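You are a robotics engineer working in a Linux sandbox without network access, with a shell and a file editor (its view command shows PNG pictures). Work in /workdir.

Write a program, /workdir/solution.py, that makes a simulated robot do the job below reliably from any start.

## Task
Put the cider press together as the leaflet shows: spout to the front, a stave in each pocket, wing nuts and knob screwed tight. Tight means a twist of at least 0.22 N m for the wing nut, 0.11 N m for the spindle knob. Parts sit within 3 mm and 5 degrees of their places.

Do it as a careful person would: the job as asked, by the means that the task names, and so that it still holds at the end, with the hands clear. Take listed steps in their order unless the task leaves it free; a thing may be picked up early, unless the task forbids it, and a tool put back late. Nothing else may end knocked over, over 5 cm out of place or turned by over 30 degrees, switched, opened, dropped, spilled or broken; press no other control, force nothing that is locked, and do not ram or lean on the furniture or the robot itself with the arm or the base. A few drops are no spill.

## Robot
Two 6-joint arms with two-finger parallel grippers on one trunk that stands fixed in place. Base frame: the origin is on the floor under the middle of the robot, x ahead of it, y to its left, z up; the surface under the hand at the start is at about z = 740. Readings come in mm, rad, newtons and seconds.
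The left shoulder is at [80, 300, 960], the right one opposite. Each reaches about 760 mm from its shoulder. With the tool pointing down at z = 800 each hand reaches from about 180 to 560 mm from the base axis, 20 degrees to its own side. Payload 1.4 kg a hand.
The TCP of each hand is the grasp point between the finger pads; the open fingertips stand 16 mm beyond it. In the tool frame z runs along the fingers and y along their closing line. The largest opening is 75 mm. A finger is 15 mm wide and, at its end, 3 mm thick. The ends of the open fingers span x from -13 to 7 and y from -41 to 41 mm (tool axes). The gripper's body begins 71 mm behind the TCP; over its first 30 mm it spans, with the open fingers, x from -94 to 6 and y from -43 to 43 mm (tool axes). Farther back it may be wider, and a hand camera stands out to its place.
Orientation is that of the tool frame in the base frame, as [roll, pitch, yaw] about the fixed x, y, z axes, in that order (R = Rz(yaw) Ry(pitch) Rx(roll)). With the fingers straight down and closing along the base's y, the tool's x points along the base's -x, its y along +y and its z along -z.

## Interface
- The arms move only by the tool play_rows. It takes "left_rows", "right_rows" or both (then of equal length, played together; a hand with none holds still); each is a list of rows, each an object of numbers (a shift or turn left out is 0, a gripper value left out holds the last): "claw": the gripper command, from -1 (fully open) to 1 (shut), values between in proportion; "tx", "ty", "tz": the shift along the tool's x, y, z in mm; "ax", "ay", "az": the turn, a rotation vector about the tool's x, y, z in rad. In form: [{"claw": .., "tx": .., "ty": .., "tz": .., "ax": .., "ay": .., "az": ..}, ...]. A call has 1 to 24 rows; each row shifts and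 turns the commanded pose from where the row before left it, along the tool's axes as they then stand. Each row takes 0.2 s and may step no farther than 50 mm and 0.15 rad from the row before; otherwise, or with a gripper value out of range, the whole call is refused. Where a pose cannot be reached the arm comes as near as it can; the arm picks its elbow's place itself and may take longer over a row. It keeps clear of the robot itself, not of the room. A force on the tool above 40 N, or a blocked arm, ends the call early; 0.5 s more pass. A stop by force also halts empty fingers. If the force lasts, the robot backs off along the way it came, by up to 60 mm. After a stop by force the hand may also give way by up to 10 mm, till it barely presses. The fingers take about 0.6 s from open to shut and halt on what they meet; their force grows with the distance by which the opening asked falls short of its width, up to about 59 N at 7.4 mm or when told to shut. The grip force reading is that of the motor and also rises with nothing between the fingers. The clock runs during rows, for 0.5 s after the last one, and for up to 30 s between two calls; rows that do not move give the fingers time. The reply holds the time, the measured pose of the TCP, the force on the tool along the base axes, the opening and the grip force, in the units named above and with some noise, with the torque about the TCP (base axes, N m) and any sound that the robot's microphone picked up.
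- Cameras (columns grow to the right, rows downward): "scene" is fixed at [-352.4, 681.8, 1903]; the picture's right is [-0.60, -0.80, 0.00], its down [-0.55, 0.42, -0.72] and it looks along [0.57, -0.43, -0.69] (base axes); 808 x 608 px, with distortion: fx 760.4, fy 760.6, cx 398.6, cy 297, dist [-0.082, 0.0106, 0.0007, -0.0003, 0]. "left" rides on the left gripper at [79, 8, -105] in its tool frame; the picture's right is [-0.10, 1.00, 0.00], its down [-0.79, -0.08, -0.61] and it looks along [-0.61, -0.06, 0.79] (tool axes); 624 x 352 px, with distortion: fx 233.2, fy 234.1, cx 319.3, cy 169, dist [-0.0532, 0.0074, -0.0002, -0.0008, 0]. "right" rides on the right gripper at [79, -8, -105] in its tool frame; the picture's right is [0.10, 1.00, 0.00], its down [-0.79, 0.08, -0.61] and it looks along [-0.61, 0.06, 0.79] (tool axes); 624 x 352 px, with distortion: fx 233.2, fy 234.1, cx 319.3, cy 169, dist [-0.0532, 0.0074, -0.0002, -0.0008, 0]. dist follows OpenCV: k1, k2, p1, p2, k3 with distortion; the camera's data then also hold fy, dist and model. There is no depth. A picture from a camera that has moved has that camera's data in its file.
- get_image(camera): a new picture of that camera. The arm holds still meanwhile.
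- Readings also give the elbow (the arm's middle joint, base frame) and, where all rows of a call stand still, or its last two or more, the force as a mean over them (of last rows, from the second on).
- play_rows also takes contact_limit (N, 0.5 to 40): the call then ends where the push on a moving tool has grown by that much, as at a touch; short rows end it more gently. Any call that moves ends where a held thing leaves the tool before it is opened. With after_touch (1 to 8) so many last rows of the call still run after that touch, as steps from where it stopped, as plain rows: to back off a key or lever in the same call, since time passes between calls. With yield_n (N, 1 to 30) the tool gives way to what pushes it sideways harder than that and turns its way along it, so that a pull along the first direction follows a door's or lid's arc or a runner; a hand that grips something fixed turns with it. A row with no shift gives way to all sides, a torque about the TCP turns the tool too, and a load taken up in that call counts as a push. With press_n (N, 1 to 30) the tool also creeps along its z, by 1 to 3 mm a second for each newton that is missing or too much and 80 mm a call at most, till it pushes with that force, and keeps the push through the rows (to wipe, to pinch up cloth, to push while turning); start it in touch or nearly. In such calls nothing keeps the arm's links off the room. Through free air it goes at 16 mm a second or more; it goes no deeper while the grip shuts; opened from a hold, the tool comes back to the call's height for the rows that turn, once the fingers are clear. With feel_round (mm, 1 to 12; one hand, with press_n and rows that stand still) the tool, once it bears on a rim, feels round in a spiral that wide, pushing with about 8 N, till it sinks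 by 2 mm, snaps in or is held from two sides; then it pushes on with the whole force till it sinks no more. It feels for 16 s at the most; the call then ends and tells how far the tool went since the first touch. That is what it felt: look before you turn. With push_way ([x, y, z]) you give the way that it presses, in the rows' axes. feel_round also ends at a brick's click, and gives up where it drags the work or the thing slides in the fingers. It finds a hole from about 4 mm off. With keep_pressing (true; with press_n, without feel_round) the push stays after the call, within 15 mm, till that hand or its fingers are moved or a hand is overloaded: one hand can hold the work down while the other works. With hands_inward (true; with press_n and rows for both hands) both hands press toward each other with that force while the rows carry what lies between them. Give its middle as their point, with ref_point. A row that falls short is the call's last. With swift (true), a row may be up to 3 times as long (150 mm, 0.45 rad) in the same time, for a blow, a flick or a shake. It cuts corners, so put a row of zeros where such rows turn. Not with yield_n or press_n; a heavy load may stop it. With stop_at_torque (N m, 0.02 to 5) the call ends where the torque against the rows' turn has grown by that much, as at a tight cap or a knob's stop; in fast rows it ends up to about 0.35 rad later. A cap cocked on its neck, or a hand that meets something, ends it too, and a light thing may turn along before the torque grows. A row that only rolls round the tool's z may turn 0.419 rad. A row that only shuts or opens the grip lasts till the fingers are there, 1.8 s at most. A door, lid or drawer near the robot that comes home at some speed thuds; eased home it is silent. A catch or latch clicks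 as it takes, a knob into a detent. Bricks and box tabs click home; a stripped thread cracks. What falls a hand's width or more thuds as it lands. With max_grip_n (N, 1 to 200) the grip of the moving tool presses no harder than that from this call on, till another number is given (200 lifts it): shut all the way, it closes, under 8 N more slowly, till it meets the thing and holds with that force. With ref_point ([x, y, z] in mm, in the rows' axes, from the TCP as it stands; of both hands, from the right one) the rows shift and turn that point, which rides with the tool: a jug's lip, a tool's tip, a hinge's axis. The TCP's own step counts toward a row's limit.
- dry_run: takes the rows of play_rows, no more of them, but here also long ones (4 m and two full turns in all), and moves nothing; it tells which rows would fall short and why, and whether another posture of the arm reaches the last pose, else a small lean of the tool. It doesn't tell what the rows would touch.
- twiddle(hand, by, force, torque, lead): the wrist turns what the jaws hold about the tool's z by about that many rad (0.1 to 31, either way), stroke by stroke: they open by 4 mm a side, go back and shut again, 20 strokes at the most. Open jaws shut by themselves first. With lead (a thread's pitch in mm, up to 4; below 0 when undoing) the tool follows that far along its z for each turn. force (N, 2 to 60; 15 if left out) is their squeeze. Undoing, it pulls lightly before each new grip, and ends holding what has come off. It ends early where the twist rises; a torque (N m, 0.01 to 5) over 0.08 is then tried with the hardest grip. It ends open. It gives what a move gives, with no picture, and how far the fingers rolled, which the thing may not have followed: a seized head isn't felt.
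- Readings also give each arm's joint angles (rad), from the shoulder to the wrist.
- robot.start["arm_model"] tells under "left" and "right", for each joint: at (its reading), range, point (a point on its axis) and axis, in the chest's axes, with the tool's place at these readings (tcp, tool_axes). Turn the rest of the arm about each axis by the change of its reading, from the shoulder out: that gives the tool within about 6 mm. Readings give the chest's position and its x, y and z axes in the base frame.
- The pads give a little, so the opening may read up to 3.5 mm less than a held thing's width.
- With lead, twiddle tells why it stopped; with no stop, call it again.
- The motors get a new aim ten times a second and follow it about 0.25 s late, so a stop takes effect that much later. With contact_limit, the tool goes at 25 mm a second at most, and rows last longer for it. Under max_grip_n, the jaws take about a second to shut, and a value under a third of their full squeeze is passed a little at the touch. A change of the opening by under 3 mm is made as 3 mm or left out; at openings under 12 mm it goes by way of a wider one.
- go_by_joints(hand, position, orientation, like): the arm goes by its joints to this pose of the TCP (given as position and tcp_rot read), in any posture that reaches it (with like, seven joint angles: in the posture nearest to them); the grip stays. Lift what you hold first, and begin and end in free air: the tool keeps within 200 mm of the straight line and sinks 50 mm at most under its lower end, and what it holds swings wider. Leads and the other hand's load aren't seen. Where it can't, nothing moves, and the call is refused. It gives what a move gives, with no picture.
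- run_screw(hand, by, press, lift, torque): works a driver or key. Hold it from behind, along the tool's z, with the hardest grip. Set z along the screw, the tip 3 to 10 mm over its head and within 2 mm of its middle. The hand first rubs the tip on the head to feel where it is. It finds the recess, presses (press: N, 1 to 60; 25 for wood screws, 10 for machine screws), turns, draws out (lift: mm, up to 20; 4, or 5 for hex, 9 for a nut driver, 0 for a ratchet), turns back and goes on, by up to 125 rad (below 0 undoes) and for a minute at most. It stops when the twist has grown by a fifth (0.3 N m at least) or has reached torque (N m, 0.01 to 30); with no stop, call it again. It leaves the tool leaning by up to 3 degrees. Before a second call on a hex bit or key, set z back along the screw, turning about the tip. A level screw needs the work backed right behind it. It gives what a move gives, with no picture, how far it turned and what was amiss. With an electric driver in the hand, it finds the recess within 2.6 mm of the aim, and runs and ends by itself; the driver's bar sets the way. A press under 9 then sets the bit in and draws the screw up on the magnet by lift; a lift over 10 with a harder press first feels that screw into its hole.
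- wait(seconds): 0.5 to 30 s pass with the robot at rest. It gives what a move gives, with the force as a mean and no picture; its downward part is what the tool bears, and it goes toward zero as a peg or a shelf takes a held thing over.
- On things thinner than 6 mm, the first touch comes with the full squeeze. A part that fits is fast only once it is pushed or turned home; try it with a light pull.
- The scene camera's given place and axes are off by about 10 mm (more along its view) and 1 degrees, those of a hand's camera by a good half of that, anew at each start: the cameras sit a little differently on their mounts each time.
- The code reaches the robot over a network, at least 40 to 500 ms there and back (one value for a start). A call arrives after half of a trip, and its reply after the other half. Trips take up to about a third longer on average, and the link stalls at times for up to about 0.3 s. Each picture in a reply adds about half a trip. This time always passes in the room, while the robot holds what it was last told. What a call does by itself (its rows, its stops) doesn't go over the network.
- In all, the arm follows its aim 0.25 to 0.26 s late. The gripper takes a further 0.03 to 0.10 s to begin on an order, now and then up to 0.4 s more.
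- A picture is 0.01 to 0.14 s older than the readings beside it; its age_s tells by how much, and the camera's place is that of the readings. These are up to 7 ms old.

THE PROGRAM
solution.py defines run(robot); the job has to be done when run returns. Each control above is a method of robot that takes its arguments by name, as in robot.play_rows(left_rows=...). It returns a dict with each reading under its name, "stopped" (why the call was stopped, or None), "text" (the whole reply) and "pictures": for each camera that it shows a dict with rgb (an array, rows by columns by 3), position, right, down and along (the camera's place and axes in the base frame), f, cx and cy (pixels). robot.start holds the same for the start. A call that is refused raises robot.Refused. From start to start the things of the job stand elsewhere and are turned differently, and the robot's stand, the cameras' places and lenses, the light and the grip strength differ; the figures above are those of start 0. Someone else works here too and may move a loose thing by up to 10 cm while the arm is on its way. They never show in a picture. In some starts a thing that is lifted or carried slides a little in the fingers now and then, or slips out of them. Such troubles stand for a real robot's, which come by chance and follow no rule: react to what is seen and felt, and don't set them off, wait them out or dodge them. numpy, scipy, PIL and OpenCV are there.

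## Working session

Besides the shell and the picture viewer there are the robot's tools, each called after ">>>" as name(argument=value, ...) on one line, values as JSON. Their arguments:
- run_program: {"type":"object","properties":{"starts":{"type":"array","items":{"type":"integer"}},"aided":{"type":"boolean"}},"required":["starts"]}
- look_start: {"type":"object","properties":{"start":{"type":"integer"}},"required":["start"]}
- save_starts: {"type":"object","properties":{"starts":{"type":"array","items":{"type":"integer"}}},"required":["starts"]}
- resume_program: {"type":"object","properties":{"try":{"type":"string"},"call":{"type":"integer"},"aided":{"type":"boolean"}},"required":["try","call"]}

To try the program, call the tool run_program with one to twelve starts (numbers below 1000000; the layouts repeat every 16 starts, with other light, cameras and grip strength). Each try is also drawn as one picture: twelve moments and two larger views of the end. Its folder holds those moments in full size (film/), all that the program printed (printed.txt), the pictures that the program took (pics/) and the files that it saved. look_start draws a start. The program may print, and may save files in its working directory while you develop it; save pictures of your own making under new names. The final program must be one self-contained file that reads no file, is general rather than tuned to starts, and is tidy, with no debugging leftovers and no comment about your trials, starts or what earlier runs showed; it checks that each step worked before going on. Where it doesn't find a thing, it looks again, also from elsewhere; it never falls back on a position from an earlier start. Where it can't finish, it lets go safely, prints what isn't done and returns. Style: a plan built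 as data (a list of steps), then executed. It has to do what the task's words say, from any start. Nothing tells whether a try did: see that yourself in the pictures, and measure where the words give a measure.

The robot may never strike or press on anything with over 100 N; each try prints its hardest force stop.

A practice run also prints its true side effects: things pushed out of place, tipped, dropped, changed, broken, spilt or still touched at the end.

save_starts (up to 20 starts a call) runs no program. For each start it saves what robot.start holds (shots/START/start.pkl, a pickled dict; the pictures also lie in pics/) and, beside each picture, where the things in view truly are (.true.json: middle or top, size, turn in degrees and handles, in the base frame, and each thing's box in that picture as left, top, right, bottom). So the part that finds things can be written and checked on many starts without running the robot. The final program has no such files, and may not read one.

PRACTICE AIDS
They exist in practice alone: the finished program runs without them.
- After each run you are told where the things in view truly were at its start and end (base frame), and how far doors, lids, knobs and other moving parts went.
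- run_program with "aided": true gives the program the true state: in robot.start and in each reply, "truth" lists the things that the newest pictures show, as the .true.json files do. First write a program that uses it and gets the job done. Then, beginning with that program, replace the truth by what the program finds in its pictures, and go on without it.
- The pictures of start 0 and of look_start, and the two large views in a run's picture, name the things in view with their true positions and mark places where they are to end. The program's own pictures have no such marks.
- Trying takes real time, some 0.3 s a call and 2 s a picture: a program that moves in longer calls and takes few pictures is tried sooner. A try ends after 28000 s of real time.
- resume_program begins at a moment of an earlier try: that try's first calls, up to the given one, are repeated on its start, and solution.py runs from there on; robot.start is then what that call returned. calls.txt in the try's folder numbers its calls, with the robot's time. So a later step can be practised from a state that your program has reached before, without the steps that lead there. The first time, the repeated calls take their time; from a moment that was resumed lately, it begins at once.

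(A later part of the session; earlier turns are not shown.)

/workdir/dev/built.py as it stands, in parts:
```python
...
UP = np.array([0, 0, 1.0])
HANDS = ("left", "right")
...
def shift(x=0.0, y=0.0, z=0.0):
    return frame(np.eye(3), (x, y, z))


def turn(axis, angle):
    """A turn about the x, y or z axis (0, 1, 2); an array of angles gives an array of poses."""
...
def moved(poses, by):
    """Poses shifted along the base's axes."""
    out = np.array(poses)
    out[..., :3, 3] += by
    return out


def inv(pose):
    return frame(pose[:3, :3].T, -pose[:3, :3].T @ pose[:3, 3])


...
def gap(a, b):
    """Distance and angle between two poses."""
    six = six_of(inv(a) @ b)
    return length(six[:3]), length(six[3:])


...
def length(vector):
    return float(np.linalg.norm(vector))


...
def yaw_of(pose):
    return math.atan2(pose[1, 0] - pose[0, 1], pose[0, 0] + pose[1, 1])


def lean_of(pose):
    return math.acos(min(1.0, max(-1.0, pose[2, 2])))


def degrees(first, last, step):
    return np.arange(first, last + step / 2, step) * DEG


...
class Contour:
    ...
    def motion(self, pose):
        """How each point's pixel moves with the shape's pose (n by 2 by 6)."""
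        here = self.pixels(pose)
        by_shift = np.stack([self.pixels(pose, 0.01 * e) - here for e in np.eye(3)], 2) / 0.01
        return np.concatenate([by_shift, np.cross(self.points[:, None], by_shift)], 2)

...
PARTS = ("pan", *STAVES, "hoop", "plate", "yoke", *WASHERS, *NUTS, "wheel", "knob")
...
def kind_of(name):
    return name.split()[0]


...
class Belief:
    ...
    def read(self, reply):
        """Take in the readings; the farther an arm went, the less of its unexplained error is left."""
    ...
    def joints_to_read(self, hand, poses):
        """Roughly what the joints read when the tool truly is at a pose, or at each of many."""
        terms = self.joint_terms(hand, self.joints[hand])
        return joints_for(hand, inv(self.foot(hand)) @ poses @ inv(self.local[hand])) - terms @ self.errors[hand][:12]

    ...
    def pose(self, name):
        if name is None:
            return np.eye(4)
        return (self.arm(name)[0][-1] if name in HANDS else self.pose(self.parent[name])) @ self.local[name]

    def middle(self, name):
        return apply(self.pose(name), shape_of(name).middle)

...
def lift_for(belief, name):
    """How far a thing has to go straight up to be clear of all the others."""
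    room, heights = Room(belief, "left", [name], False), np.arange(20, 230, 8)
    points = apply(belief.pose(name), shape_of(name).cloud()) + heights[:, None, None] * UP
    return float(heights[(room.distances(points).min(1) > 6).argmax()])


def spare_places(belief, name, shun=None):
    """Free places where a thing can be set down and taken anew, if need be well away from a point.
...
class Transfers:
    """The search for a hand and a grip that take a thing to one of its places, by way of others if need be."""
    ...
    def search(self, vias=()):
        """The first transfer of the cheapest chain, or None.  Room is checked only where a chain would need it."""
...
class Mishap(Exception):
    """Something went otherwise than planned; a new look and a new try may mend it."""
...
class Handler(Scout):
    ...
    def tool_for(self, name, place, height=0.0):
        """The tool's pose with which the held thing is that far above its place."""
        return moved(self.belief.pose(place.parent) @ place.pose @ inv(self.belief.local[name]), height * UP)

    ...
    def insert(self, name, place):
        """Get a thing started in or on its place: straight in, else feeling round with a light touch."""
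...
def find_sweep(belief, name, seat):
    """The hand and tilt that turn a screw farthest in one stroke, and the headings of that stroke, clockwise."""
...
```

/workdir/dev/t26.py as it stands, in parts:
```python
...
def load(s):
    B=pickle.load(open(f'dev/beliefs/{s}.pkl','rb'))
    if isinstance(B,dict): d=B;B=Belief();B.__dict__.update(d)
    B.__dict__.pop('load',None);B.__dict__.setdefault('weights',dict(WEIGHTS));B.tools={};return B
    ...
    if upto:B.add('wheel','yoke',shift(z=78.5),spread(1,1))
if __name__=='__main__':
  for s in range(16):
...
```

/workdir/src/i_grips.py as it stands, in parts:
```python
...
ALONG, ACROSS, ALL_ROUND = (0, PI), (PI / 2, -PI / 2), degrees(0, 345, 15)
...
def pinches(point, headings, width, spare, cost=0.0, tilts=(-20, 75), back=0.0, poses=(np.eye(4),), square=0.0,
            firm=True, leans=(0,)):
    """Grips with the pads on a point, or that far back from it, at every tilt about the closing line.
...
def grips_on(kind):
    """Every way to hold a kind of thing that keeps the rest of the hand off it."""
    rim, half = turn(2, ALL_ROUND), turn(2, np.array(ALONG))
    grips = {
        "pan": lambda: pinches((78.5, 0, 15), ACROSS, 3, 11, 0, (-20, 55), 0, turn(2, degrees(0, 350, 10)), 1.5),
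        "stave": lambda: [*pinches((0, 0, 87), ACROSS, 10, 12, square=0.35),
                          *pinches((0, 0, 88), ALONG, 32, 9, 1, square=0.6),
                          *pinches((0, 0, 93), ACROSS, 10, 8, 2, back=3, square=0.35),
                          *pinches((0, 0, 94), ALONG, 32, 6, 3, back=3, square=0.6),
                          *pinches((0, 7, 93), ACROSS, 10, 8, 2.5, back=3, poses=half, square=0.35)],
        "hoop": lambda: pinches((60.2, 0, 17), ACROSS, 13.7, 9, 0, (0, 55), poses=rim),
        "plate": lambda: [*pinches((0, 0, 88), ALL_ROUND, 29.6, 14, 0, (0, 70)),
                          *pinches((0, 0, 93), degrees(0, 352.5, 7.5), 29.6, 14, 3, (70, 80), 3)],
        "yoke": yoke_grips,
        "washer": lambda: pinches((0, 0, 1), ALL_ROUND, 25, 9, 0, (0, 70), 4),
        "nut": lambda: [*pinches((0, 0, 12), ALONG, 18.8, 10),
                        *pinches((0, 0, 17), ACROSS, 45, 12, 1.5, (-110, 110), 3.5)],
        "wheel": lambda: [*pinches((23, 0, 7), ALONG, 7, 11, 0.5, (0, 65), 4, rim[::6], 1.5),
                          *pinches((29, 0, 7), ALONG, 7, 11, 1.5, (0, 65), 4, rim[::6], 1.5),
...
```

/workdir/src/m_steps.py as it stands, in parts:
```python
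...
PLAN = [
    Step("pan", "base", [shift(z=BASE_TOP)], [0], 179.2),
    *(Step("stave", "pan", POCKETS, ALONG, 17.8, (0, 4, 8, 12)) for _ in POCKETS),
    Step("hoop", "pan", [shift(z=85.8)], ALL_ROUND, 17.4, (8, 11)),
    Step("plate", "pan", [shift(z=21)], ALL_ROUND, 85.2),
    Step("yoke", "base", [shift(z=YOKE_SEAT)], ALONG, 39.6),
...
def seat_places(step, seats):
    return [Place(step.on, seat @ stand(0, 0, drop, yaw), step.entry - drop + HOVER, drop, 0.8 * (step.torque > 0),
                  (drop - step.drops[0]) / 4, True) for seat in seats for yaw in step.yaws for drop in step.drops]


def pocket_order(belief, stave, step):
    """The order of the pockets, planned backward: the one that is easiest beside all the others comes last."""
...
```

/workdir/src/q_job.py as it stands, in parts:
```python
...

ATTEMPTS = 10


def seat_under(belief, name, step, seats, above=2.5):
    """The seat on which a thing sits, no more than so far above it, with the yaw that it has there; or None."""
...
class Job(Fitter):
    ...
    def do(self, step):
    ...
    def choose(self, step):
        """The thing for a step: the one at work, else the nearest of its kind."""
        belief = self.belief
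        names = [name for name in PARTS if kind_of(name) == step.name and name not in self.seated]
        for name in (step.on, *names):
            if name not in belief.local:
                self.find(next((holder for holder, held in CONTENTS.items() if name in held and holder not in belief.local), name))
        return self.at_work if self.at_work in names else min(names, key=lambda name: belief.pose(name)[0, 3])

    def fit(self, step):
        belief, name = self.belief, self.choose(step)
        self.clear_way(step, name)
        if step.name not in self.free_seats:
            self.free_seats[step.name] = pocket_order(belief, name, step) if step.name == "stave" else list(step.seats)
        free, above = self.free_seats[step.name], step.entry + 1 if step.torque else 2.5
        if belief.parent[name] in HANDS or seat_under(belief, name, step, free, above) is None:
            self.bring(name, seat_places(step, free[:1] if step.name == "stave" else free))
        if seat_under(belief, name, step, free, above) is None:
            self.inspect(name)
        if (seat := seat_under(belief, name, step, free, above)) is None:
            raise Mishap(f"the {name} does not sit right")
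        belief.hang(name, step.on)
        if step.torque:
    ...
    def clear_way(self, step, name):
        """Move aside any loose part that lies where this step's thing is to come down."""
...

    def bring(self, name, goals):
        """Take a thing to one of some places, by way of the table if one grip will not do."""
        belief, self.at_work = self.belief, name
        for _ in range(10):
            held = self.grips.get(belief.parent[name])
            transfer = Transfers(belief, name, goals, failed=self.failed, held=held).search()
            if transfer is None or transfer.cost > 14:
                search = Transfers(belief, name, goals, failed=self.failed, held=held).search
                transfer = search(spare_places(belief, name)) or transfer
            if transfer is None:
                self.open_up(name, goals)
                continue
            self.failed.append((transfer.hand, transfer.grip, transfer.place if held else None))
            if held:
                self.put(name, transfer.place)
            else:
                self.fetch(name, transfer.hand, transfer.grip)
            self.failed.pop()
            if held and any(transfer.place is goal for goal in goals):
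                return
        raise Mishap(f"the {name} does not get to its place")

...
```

View /workdir/start0/pics/000_scene.png

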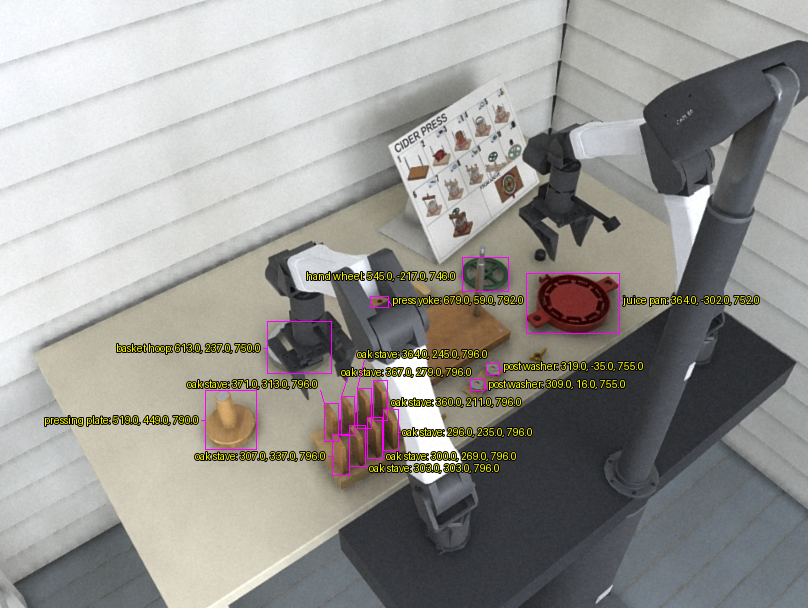

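```bash
cd /workdir; cat src/n_look.py src/l_arms.py src/p_screw.py
```

```text
# ---------------------------------------------------------------- getting about and looking

SOUGHT = ("leaflet", "pan", "wheel", "base", "rack", "plate", "hoop", "yoke", "cradle", "rest", *NUTS, "knob")
# Postures that leave the scene camera a free view, and poses (of the left hand) that overlook the table.
PARKED = {hand: np.array([85 * SIDE[hand], -15, 125, 65, 0, 0]) * DEG for hand in HANDS}
LOOKOUTS = (((330, 370, 1020), 15, 15), ((340, 250, 1080), -15, 22), ((340, 150, 1010), -35, 12))
# How far a thing may be off and still count as seen where it was believed to be.
ASTRAY = spread(5, 6)


def lookout(hand, point, heading, tilt):
    return joints_for(hand, tool_pose(np.multiply(point, (1, SIDE[hand], 1)), heading * SIDE[hand] * DEG, tilt * DEG))


class Scout(Arms):
    """Arms that find their way and look at things."""

    def travel(self, hand, joints, opening=None):
        """Go to a posture by a free path; the other arm makes way if it must."""
        wide = self.belief.opening[hand] if opening is None else opening
        path = find_path(self.belief, hand, joints, wide)
        if path is None and find_path(self.belief, hand, joints, wide, False) is not None:
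            self.go(OTHER[hand], REST[OTHER[hand]])
            path = find_path(self.belief, hand, joints, wide)
        if path is None:
            raise Mishap(f"the {hand} arm finds no free path")
        if not self.follow(hand, path[1:], opening):
            raise Mishap(f"the {hand} arm was stopped on its way: {self.reply['stopped']}")

    def go(self, hand, joints):
        """Go to a posture if there is a free path; the answer says whether the arm is there."""
        if length(self.belief.joints[hand] - joints) < 0.1:
            return True
        path = find_path(self.belief, hand, joints, self.belief.opening[hand])
        return path is not None and self.follow(hand, path[1:])

    def make_way(self, hand, tools, opening):
        """Send the other arm to rest if it stands near any of the poses that this hand is to take."""
        room = Room(self.belief, hand)
        room.items = room.items[-1 - len(LIMBS):]
        if room.clearance(np.array(tools), opening, held_points(self.belief, hand)).min() < PATH_ROOM:
            self.go(OTHER[hand], REST[OTHER[hand]])

    def look(self, camera, *wanted, skip=(), most=3):
        view = self.view(camera)
        view.correct(wanted, skip, most)
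        return view

    def survey(self):
        """Learn the cameras' mounts, the table and where every thing is."""
        for hand in HANDS:
            View(self.belief, hand, self.reply["pictures"][hand]).fit_mount(hand)
        for hand in HANDS:
            self.follow(hand, [np.r_[self.belief.joints[hand][0], REST[hand][1:]], PARKED[hand]])
        scene = self.view("scene")
        scene.learn_tint()
        scene.find_table()
        self.seek_missing(scene)
        for pose in LOOKOUTS:
            for hand in HANDS:
                self.follow(hand, [lookout(hand, *pose)])
                view = self.view(hand)
                if pose is LOOKOUTS[0]:
                    view.learn_tint()
                view.correct(most=8)
                self.seek_missing(view)
        scene = self.look("scene", most=8)
        self.seek_missing(scene)

    def seek_missing(self, view):
        for name in SOUGHT:
            if name not in self.belief.local:
                view.seek(name)

    def free_hands(self, point):
        """The hands that hold nothing, the one nearer to a point first."""
        return sorted((hand for hand in HANDS if not self.belief.children(hand)),
                      key=lambda hand: length(shoulder(hand) - point))

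    def take_post(self, hand, points, unlike=None, keep_off=(), stay=True):
        """Bring a hand's camera to where it sees some points, from aside of a line of sight if one is given."""
        for joints in find_views(self.belief, hand, points, unlike, keep_off)[:5]:
            if joints is None:
                if stay:
                    return True
            elif (path := find_path(self.belief, hand, joints, FULL_OPENING)) is not None:
                return self.follow(hand, path[1:], FULL_OPENING)
        return False

    def inspect(self, name):
        """Look at a thing afresh; the answer says whether it is seen about where it is believed to be."""
        belief = self.belief
        points, middle = apply(belief.pose(name), shape_of(name).cloud()), belief.middle(name)
        points = points[::len(points) // 40 + 1]
        for hand in self.free_hands(middle):
            if self.take_post(hand, points, middle - belief.pose(hand + " camera")[:3, 3], stay=False):
                if self.look(hand, skip=[name]).match(name, slack=ASTRAY):
                    return True
        return False

    def search_views(self, near):
        """Ever more views of the table, beginning with those of a spot above it and of the table below that."""
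        ring = np.array([(math.cos(a), math.sin(a), 0) for a in degrees(0, 330, 30)])
        unknown = [(boxes("table", ((-90, 90), (-90, 90), (0, 100))), shift(*near[:2], TABLE))]
        for points in (near + 30 * ring + 10 * UP, np.r_[near[:2], TABLE + 30] + 100 * ring):
            for hand in self.free_hands(near):
                if self.take_post(hand, points, keep_off=unknown):
                    yield self.look(hand)
        for hand in HANDS:
            self.go(hand, PARKED[hand])
        yield self.look("scene", most=8)
        for pose, hand in itertools.product(LOOKOUTS, self.free_hands(near)):
            if self.go(hand, lookout(hand, *pose)):
                yield self.look(hand, most=6)

    def perches(self, name):
        """Where a thing may sit other than on the table: in its holder, or in its place in the press."""
        found = [(holder, pose) for holder, held in CONTENTS.items() if name in held for pose in held.values()]
        step = next((step for step in PLAN if step.name == kind_of(name)), None)
        if step and (step.on == "base" or self.belief.parent.get(step.on) == "base"):
            found += [(step.on, seat @ stand(0, 0, z, yaw)) for seat in step.seats
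                      for z in ((0, step.entry - 2) if step.torque else (0,))
                      for yaw in (step.yaws[:12] if step.name == "nut" else step.yaws[:1])]
        return [(parent, pose) for parent, pose in found if parent in self.belief.local]

    def find(self, name):
        """Search for a thing that is not where it was believed to be, or that was never seen."""
        belief = self.belief
        if (holder := belief.parent.get(name)) in CONTENTS and not self.inspect(holder):
            self.find(holder)
        near = belief.middle(name) if name in belief.local else np.r_[belief.table.mean(1), TABLE]
        near[2] = max(near[2], TABLE)
        if not any(view.seek_among(name, self.perches(name)) or view.seek(name) for view in self.search_views(near)):
            raise Mishap(f"the {name} is nowhere to be seen")
# ---------------------------------------------------------------- moving the arms

# How far each joint trails its aim for friction, and how far it gives for each N m.
DEADBAND = np.array([0.05, 0.24, 0.16, 0.08, 0.08, 0.08]) * DEG
SOFTNESS = np.array([0.72, 0.72, 0.72, 5.7, 5.7, 5.7]) * DEG
ROW_MM, ROW_RAD, MOST_ROWS = 32.0, 0.11, 24
NO_PUSH = np.zeros(3)


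class Mishap(Exception):
    """Something went otherwise than planned; a new look and a new try may mend it."""


class Arms:
    """The robot's controls, with the belief kept up to date."""

    def __init__(self, robot):
        self.robot, self.reply, self.belief = robot, robot.start, Belief()
        self.belief.begin(self.reply, self.reply["pictures"]["scene"])
        self.aim = {hand: tool_read(self.reply, hand) for hand in HANDS}
        self.sag = {hand: np.zeros(6) for hand in HANDS}

    def view(self, camera):
        return View(self.belief, camera, self.robot.get_image(camera=camera)["pictures"][camera])

    def play(self, hand, aims, opening=None, **options):
        """Command the tool through some poses; the answer says whether it got through them."""
        aims = [pose for a, b in zip([self.aim[hand], *aims], aims) for pose in line(a, b, 48, 0.145)]
        rows = [dict(zip(("tx", "ty", "tz", "ax", "ay", "az"), six_of(inv(a) @ b).tolist()))
                for a, b in zip([self.aim[hand], *aims], aims)]
        if opening is not None:
            rows[0]["claw"] = float(np.clip(1 - 2 * opening / FULL_OPENING, -1, 1))
        for k in range(0, len(rows), MOST_ROWS):
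            self.reply = self.robot.play_rows(**{hand + "_rows": rows[k:k + MOST_ROWS]}, **options)
            self.belief.read(self.reply)
            if self.reply["stopped"] or "out of reach" in self.reply["text"]:
                self.aim[hand] = tool_read(self.reply, hand)
                return False
        self.aim[hand] = aims[-1]
        return True

    def drive(self, hand, joints, opening=None, push=None, **options):
        """Take the joints through some readings, leading each by its friction and its load.

        A push (N, in the base's axes) is what the tool would exert if it were held at those readings.  Without one
        the way is taken to be free, and what the arm falls short tells the load's weight.
        """
        belief, frames = self.belief, links(hand, joints)
        weight, centre = belief.load(hand)
        went = np.diff(np.r_[[belief.joints[hand]], joints], axis=0)
        lead = DEADBAND * np.clip(went / (0.15 * DEG), -1, 1) + self.sag[hand]
        lead += SOFTNESS * joint_torques(frames, centre, weight * UP + (0 if push is None else push))
        done = self.play(hand, list(links(hand, joints + lead)[-1]), opening, **options)
        self.short = joints[-1] - belief.joints[hand]
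        if done and push is None:
            short, per_newton = self.short.copy(), SOFTNESS * joint_torques(frames, centre, UP)[-1]
            for name in belief.children(hand):
                more = per_newton @ short / (per_newton @ per_newton + (1.2 * DEG / weight) ** 2)
                belief.weights[kind_of(name)] += more
                short -= more * per_newton
            self.sag[hand] = np.clip(self.sag[hand] + short - 0.7 * np.clip(short, -0.2 * DEG, 0.2 * DEG), -DEG, DEG)
        return done

    def follow(self, hand, postures, opening=None):
        """Go by the joints through some postures, halting briefly at each."""
        joints = []
        for start, end in zip([self.belief.joints[hand], *postures], postures):
            tools = links(hand, np.linspace(start, end, 9))[-1]
            rows = 8 * np.max([gap(a, b) for a, b in zip(tools, tools[1:])], 0) / (ROW_MM, ROW_RAD)
            part = np.linspace(0, 1, math.ceil(rows.max() * 1.15) + 2)[1:, None]
            joints += list(start + (end - start) * (part - 0.15 * np.sin(2 * PI * part) / (2 * PI)))
        return self.drive(hand, np.array(joints), opening)

    def trace(self, hand, poses, push=NO_PUSH, **options):
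        """Go through some true poses while in touch with something."""
        tools = np.array([self.belief.reading_for(hand, pose) for pose in poses])
        return self.drive(hand, joints_for(hand, tools), push=push, **options)

    def twist(self, hand, axis):
        """The torque (N m) with which the last move left the tool pressing clockwise about a frame's z."""
        twists = adjoint(inv(axis)) @ joint_twists(self.belief.arm(hand)[0])
        return -np.linalg.solve(twists.T, self.short / SOFTNESS)[5]

    def steer(self, hand, pose, pace=ROW_MM, opening=None, **options):
        """Go straight to where the tool truly is at a pose."""
        tools = line(tool_read(self.reply, hand), self.belief.reading_for(hand, pose), pace, ROW_RAD)
        return self.drive(hand, joints_for(hand, tools), opening, **options)
# ---------------------------------------------------------------- screwing

# For each kind of screw: its width between the pads, the opening that passes round it, the pads' height on it,
# its pitch, and the angles from its wings to the pads between which closing fingers take hold of it.
Screw = collections.namedtuple("Screw", "width opening height pitch window")
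SCREWS = {"nut": Screw(18.8, 58, 12, 1.5, (-60 * DEG, 15 * DEG)), "knob": Screw(26, 40, 13.5, 1.25, (-PI, PI))}
WING_ON_PAD = -24 * DEG
HEADINGS = degrees(-180, 175, 5)


def screw_tools(axis, screw, headings, tilt):
    """The tool's poses round a screw's axis."""
    return axis @ turn(2, np.asarray(headings)) @ tool_pose((0, 0, screw.height), 0, tilt) @ shift(*-PAD)


def find_sweep(belief, name, seat):
    """The hand and tilt that turn a screw farthest in one stroke, and the headings of that stroke, clockwise."""
    screw, home = SCREWS[kind_of(name)], belief.pose(belief.parent[name]) @ seat
    sweeps = []
    for hand, tilt in itertools.product(HANDS, degrees(10, 70, 10)):
        tools = screw_tools(home, screw, HEADINGS, tilt)
        free = joint_room(belief.joints_to_read(hand, np.array([tools, moved(tools, 12 * UP)]))).min(0) > LEAST_ROOM
        if free.any():
            free[free] = Room(belief, hand, [name], False).clearance(tools[free], screw.opening) > 0
            span = max((list(run) for ok, run in itertools.groupby(range(len(free)), free.__getitem__) if ok),
                       key=len, default=[])[::-1]
            sweeps.append((min(len(span), 31) - 4 * abs(tilt - 0.5), hand, tilt, HEADINGS[span]))
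    if not sweeps or max(sweep[0] for sweep in sweeps) < 6:
        raise Mishap(f"no hand can turn the {name}")
    return max(sweeps, key=lambda sweep: sweep[0])[1:]


class Fitter(Handler):
    """Arms that also run nuts and knobs down their threads."""

    def screw_down(self, name, seat, torque):
        """Turn a screw stroke by stroke till it lies on its seat and bears well over the twist asked for."""
        belief, screw = self.belief, SCREWS[kind_of(name)]
        hand, tilt, headings = find_sweep(belief, name, seat)

        def axis():
            return belief.pose(belief.parent[name]) @ seat @ shift(z=(inv(seat) @ belief.local[name])[2, 3])

        def heading():
            closing = (inv(axis()) @ belief.pose(hand))[:3, 1]
            return math.atan2(-closing[0], closing[1])

        def swing(to, **options):
            count = math.ceil(abs(to - heading()) / 0.13 + 0.01)
            return self.trace(hand, screw_tools(axis(), screw, np.linspace(heading(), to, count + 1)[1:], tilt), **options)

        middle = screw_tools(axis(), screw, headings[len(headings) // 2], tilt)
        self.make_way(hand, screw_tools(axis(), screw, headings, tilt), screw.opening)
        self.travel(hand, belief.joints_to_read(hand, moved(middle, 35 * way_out(middle))), screw.opening)
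        self.look(hand, name)
        self.steer(hand, screw_tools(axis(), screw, headings[len(headings) // 2], tilt), 10)
        stalls = 0
        for _ in range(60):
            self.look(hand, name, most=2)
            wings = yaw_of(inv(axis()) @ belief.pose(name))
            askew = wrap(headings - wings, PI)
            first = np.flatnonzero((askew > screw.window[0]) & (askew < screw.window[1]))[0]
            swing(headings[first])
            self.play(hand, [self.aim[hand]], 0)
            if abs(belief.opening[hand] + 1.5 - screw.width) > 3:
                raise Mishap(f"the fingers closed to {belief.opening[hand]} mm on the {name}")
            tight = not swing(headings[-1], stop_at_torque=torque) and self.tighten(hand, axis(), torque, headings[-1] - heading())
            went = heading() - headings[first] + min(askew[first] - WING_ON_PAD, 0)
            self.play(hand, [self.aim[hand]], screw.opening)
            belief.local[name] = belief.local[name] @ stand(0, 0, screw.pitch * went / (2 * PI), went)
            belief.loosen(name, spread((0.1, 0.1, 0.4), (0.5, 0.5, 15)))
            stalls = stalls + 1 if tight and (not stalls or went > -45 * DEG) else int(tight)
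            if stalls == 2:
                self.back_off(hand)
                self.look(hand, name)
                return
        raise Mishap(f"the {name} does not get tight")

    def tighten(self, hand, axis, torque, room):
        """Turn on in small steps; the answer says whether the twist stayed well above the one asked for."""
        tool, twists = self.belief.pose(hand), []
        for angle in np.arange(0, max(room, -50 * DEG), -4 * DEG)[1:]:
            self.trace(hand, [axis @ turn(2, angle) @ inv(axis) @ tool] * 2)
            twists.append(self.twist(hand, axis))
            if len(twists) > 2 and np.mean(twists[-3:]) > 2 * torque + 0.05:
                return True
        return False
```

```bash
cd /workdir; python - <<'E'
import re
def sub(f,a,b):
    s=open(f).read();assert s.count(a)==1,(f,a,s.count(a));open(f,'w').write(s.replace(a,b))
sub('src/i_grips.py','''                          *pinches((0, 0, 94), ALONG, 32, 6, 3, back=3, square=0.6),
''','''                          *pinches((0, 0, 94), ALONG, 32, 6, 3, back=3, square=0.6),
                          *pinches((0, 0, 98.5), ALONG, 32, 7, 5, (20, 75), 3, square=0.6),
''')
sub('src/m_steps.py','(0, 4, 8, 12))','(0, 4, 8, 12, 14))')
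sub('src/q_job.py','''        """The thing for a step: the one at work, else the nearest of its kind."""''','''        """The thing for a step: the one at work, else the nearest of its kind that is easily taken there."""''')
sub('src/q_job.py','''        return self.at_work if self.at_work in names else min(names, key=lambda name: belief.pose(name)[0, 3])

    def fit(self, step):
        belief, name = self.belief, self.choose(step)
        self.clear_way(step, name)
        if step.name not in self.free_seats:
            self.free_seats[step.name] = pocket_order(belief, name, step) if step.name == "stave" else list(step.seats)
        free, above = self.free_seats[step.name], step.entry + 1 if step.torque else 2.5
        if belief.parent[name] in HANDS or seat_under(belief, name, step, free, above) is None:
            self.bring(name, seat_places(step, free[:1] if step.name == "stave" else free))
        if seat_under(belief, name, step, free, above) is None:
            self.inspect(name)
        if (seat := seat_under(belief, name, step, free, above)) is None:
            raise Mishap(f"the {name} does not sit right")
''','''        names.sort(key=lambda name: belief.pose(name)[0, 3])
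        if step.name not in self.free_seats:
            self.free_seats[step.name] = pocket_order(belief, names[-1], step) if step.name == "stave" else list(step.seats)
        if self.at_work in names or len(names) == 1:
            return self.at_work if self.at_work in names else names[0]
        costs = []
        while len(costs) < len(names) and min(costs, default=np.inf) > EASY:
            found = Transfers(belief, names[len(costs)], seat_places(step, self.next_seats(step))).search()
            costs.append(found.cost if found else 100)
        return names[np.argmin(costs)]

    def next_seats(self, step):
        return self.free_seats[step.name][:1 if step.name == "stave" else None]

    def fit(self, step):
        belief, name = self.belief, self.choose(step)
        self.clear_way(step, name)
        free, seats, above = self.free_seats[step.name], self.next_seats(step), step.entry + 1 if step.torque else 2.5
        if belief.parent[name] in HANDS or seat_under(belief, name, step, seats, above) is None:
            self.bring(name, seat_places(step, seats), seat_places(step._replace(drops=step.drops[:1]), free[len(seats):]))
        if seat_under(belief, name, step, seats, above) is None:
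            self.inspect(name)
        if (seat := seat_under(belief, name, step, seats, above)) is None:
            raise Mishap(f"the {name} does not sit right")
''')
sub('src/q_job.py','ATTEMPTS = 10\n','ATTEMPTS = 10\nEASY = 7.0\n')
sub('src/q_job.py','''    def bring(self, name, goals):
        """Take a thing to one of some places, by way of the table if one grip will not do."""''','''    def bring(self, name, goals, vias=()):
        """Take a thing to one of some places, by way of the table or some others if one grip will not do."""''')
sub('src/q_job.py','search(spare_places(belief, name)) or transfer','search([*vias, *spare_places(belief, name)]) or transfer')
E
cat > dev/t18.py <<'E'
"""Dry planning of a whole layout with the real Job logic and stubbed motion."""
import sys;sys.path.insert(0,'dev')
from t26 import *
import time,os
cv2.setNumThreads(1)
ti=lambda T:round(math.degrees(math.acos(min(1,-T[2,2]))))
class Dry(Job):
    def __init__(s,B):
        s.belief=B;s.grips={};s.seated,s.free_seats,s.failed,s.at_work=[],{},[],None;s.out='';s.last=None
        o=Transfers.search
        if not hasattr(o,'orig'):
            def se(T,*a):
                r=o(T,*a)
                if r and T.held is None:Dry.cost=r.cost
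                return r
            se.orig=o;Transfers.search=se
    def fetch(s,n,h,g):
        B=s.belief;T=B.pose(n)@g.pose;s.t=ti(T)
        s.out+=f" {n[-1] if 'stave' in n else n[:2]}:{h[0]}w{g.width:.0f}{'L' if gap(g.pose,g.settled)[1]>.01 else ''}t{ti(T)}c{Dry.cost:.0f}"
        s.q=B.joints[h];B.joints[h]=B.joints_to_read(h,moved(T,lift_for(B,n)*UP));B.tools={};B.parent[n]=h;B.local[n]=inv(g.settled);s.grips[h]=g
    def put(s,n,p):
        B=s.belief;h=B.parent[n];t=ti(s.tool_for(n,p));s.grips.pop(h);B.joints[h]=s.q;B.tools={}
        s.out+=(f'/{t}' if abs(t-s.t)>2 else '')+(f"d{p.drop}" if p.drop and 'stave' in n else '')+(f"@{yaw_of(shift())+math.degrees(math.atan2(p.pose[1,3],p.pose[0,3])):.0f}" if 'stave' in n and p.final else '')+('' if p.final else '>' if p.parent is None else '>>')
        B.parent[n]=p.parent;B.local[n]=shift(z=-p.drop)@p.pose if not p.final else p.pose@shift(z=-p.drop)
        if p.final and lean_of(B.local[n])>0.01 and not PLAN_OF[kind_of(n)].torque:
            st=PLAN_OF[kind_of(n)];seat=min(st.seats,key=lambda q:length(q[:3,3]-p.pose[:3,3]));B.local[n]=seat@turn(2,yaw_of(inv(seat)@p.pose))
    def drag(s,n,h,tool,pull):
        s.out+=' [drag %s t%d %.0f]'%(h[0],ti(tool),length(pull));s.belief.local[n]=moved(s.belief.local[n],pull*(1-10/length(pull)))
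    def inspect(s,n):return True
    def find(s,n):raise Mishap('unknown '+n)
    def screw_down(s,n,seat,t):
        h,tilt,a=find_sweep(s.belief,n,seat);s.out+=f'~{h[0]}{len(a)*5}'
PLAN_OF={st.name:st for st in PLAN}
def force(J,st):
    B=J.belief;J.grips={};seats=J.free_seats.setdefault(st.name,list(st.seats))
    n=J.at_work if J.at_work and kind_of(J.at_work)==st.name and J.at_work not in J.seated else min((n for n in PARTS if kind_of(n)==st.name and n not in J.seated),key=lambda n:B.pose(n)[0,3])
    B.parent[n]=st.on;B.local[n]=seats.pop(0);J.seated.append(n)
    if st.name=='pan' and B.parent['yoke'] is None and abs(B.middle('yoke')[0]-B.pose('base')[0,3])<110:B.parent['yoke']='cradle';B.local['yoke']=shift(z=9.2)
def plan(s,show=None,stop=None,B=None):
    J=Dry(B or load(s));t0=time.time()
    for k,st in enumerate(PLAN):
        J.failed,J.at_work=[],None
        if k==stop:n=J.choose(st);return J.belief,n,seat_places(st,J.next_seats(st))
        if show and st.name not in show:force(J,st);continue
        try:J.fit(st)
        except Mishap as e:J.out+=f' FAIL{k}({str(e)[:24]})';force(J,st)
    print(f'{s}:',J.out,'%.0fs'%(time.time()-t0),flush=True)
if __name__=='__main__':
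  for s in map(int,sys.argv[1:]):plan(s,os.environ.get('ONLY','').split() or None)
E
python dev/build.py; export OMP_NUM_THREADS=1; (ONLY=stave timeout 550 python dev/t18.py 1 4 5 0 > /tmp/a.txt 2>&1 &  ONLY=stave timeout 550 python dev/t18.py 9 11 14 6 > /tmp/b.txt 2>&1; wait); cat /tmp/a.txt /tmp/b.txt
```

```text
1:  1:rw32t25c2@40 9:lw10t60c7@80 2:lw32t30c2@-40 8:lw10t55c8@-80 4:lw10t30c7@0 5:lw10t35c5@-120 3:lw10t5c2@120 6:lw10t30c1@-160 7:lw10t10c4@160 62s
4:  1:rw32t40c2@40 2:rw32t40c11d12@0 6:rw32t60c12d14@-40 3:lw10t60c6@80 4:lw32t30c2@160 5:lw10t45c5@120 7:lw10t70c3@-80 8:lw10t40c1@-120 9:lw10t30c3@-160 35s
5:  2:lw32t55c10@40 4:lw32t45c12d12@0 3:lw32t45c13d12@-40 5:lw10t70c3@80 1:lw10t70c3@-80 9:lw32t20c2@160 8:lw10t35c4@120 7:lw10t40c1@-120 6:lw10t25c3@-160 27s
0:  1:lw32t25c2@-40 9:lw10t55c8@-80 2:lw32t5c5@80 3:lw10t15c7d8@40 4:lw10t25c5@0 6:lw10t40c1@-120 5:lw10t15c1@120 7:lw10t10c3@160 8:lw10t21c2@-160 49s
9:  yo:rw7t59c14> 1:rw32t45c2@0 3:lw32t45c11d12@-40 2:lw10t30c11d14@40 4:lw10t70c4@80 5:lw10t75c2@-80 6:lw32t20c2@160 7:lw10t35c4@120 8:lw10t40c1@-120 9:lw10t25c2@-160 40s
11:  yo:rw10t58c7/65>> 5:lw32t20c4@40 4:lw32t30c2@-40 9:lw10t35c4@0 6:rw10t65c6@80 7:lw10t60c7@-80 3:lw10t5c2@120 2:lw10t30c6@-120 1:lw10t10c4@160 8:lw10t20c2@-160 45s
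14:  yo:lw27t40c2>> 5:lw32t15c2@-40 9:lw10t60c6@-80 4:lw32t5c3@80 3:lw10t10c5d4@40 2:lw10t20c2@0 1:lw10t35c5@-120 8:lw10t40c1@120 7:lw10t35c1@-160 6:lw10t20c2@160 41s
6:  FAIL1(no grip takes the yoke t) FAIL2(no grip takes the yoke t) FAIL3(no grip takes the yoke t) FAIL4(no grip takes the yoke t) FAIL5(no grip takes the yoke t) FAIL6(no grip takes the yoke t) FAIL7(no grip takes the yoke t) FAIL8(no grip takes the yoke t) FAIL9(no grip takes the yoke t) 187s
```

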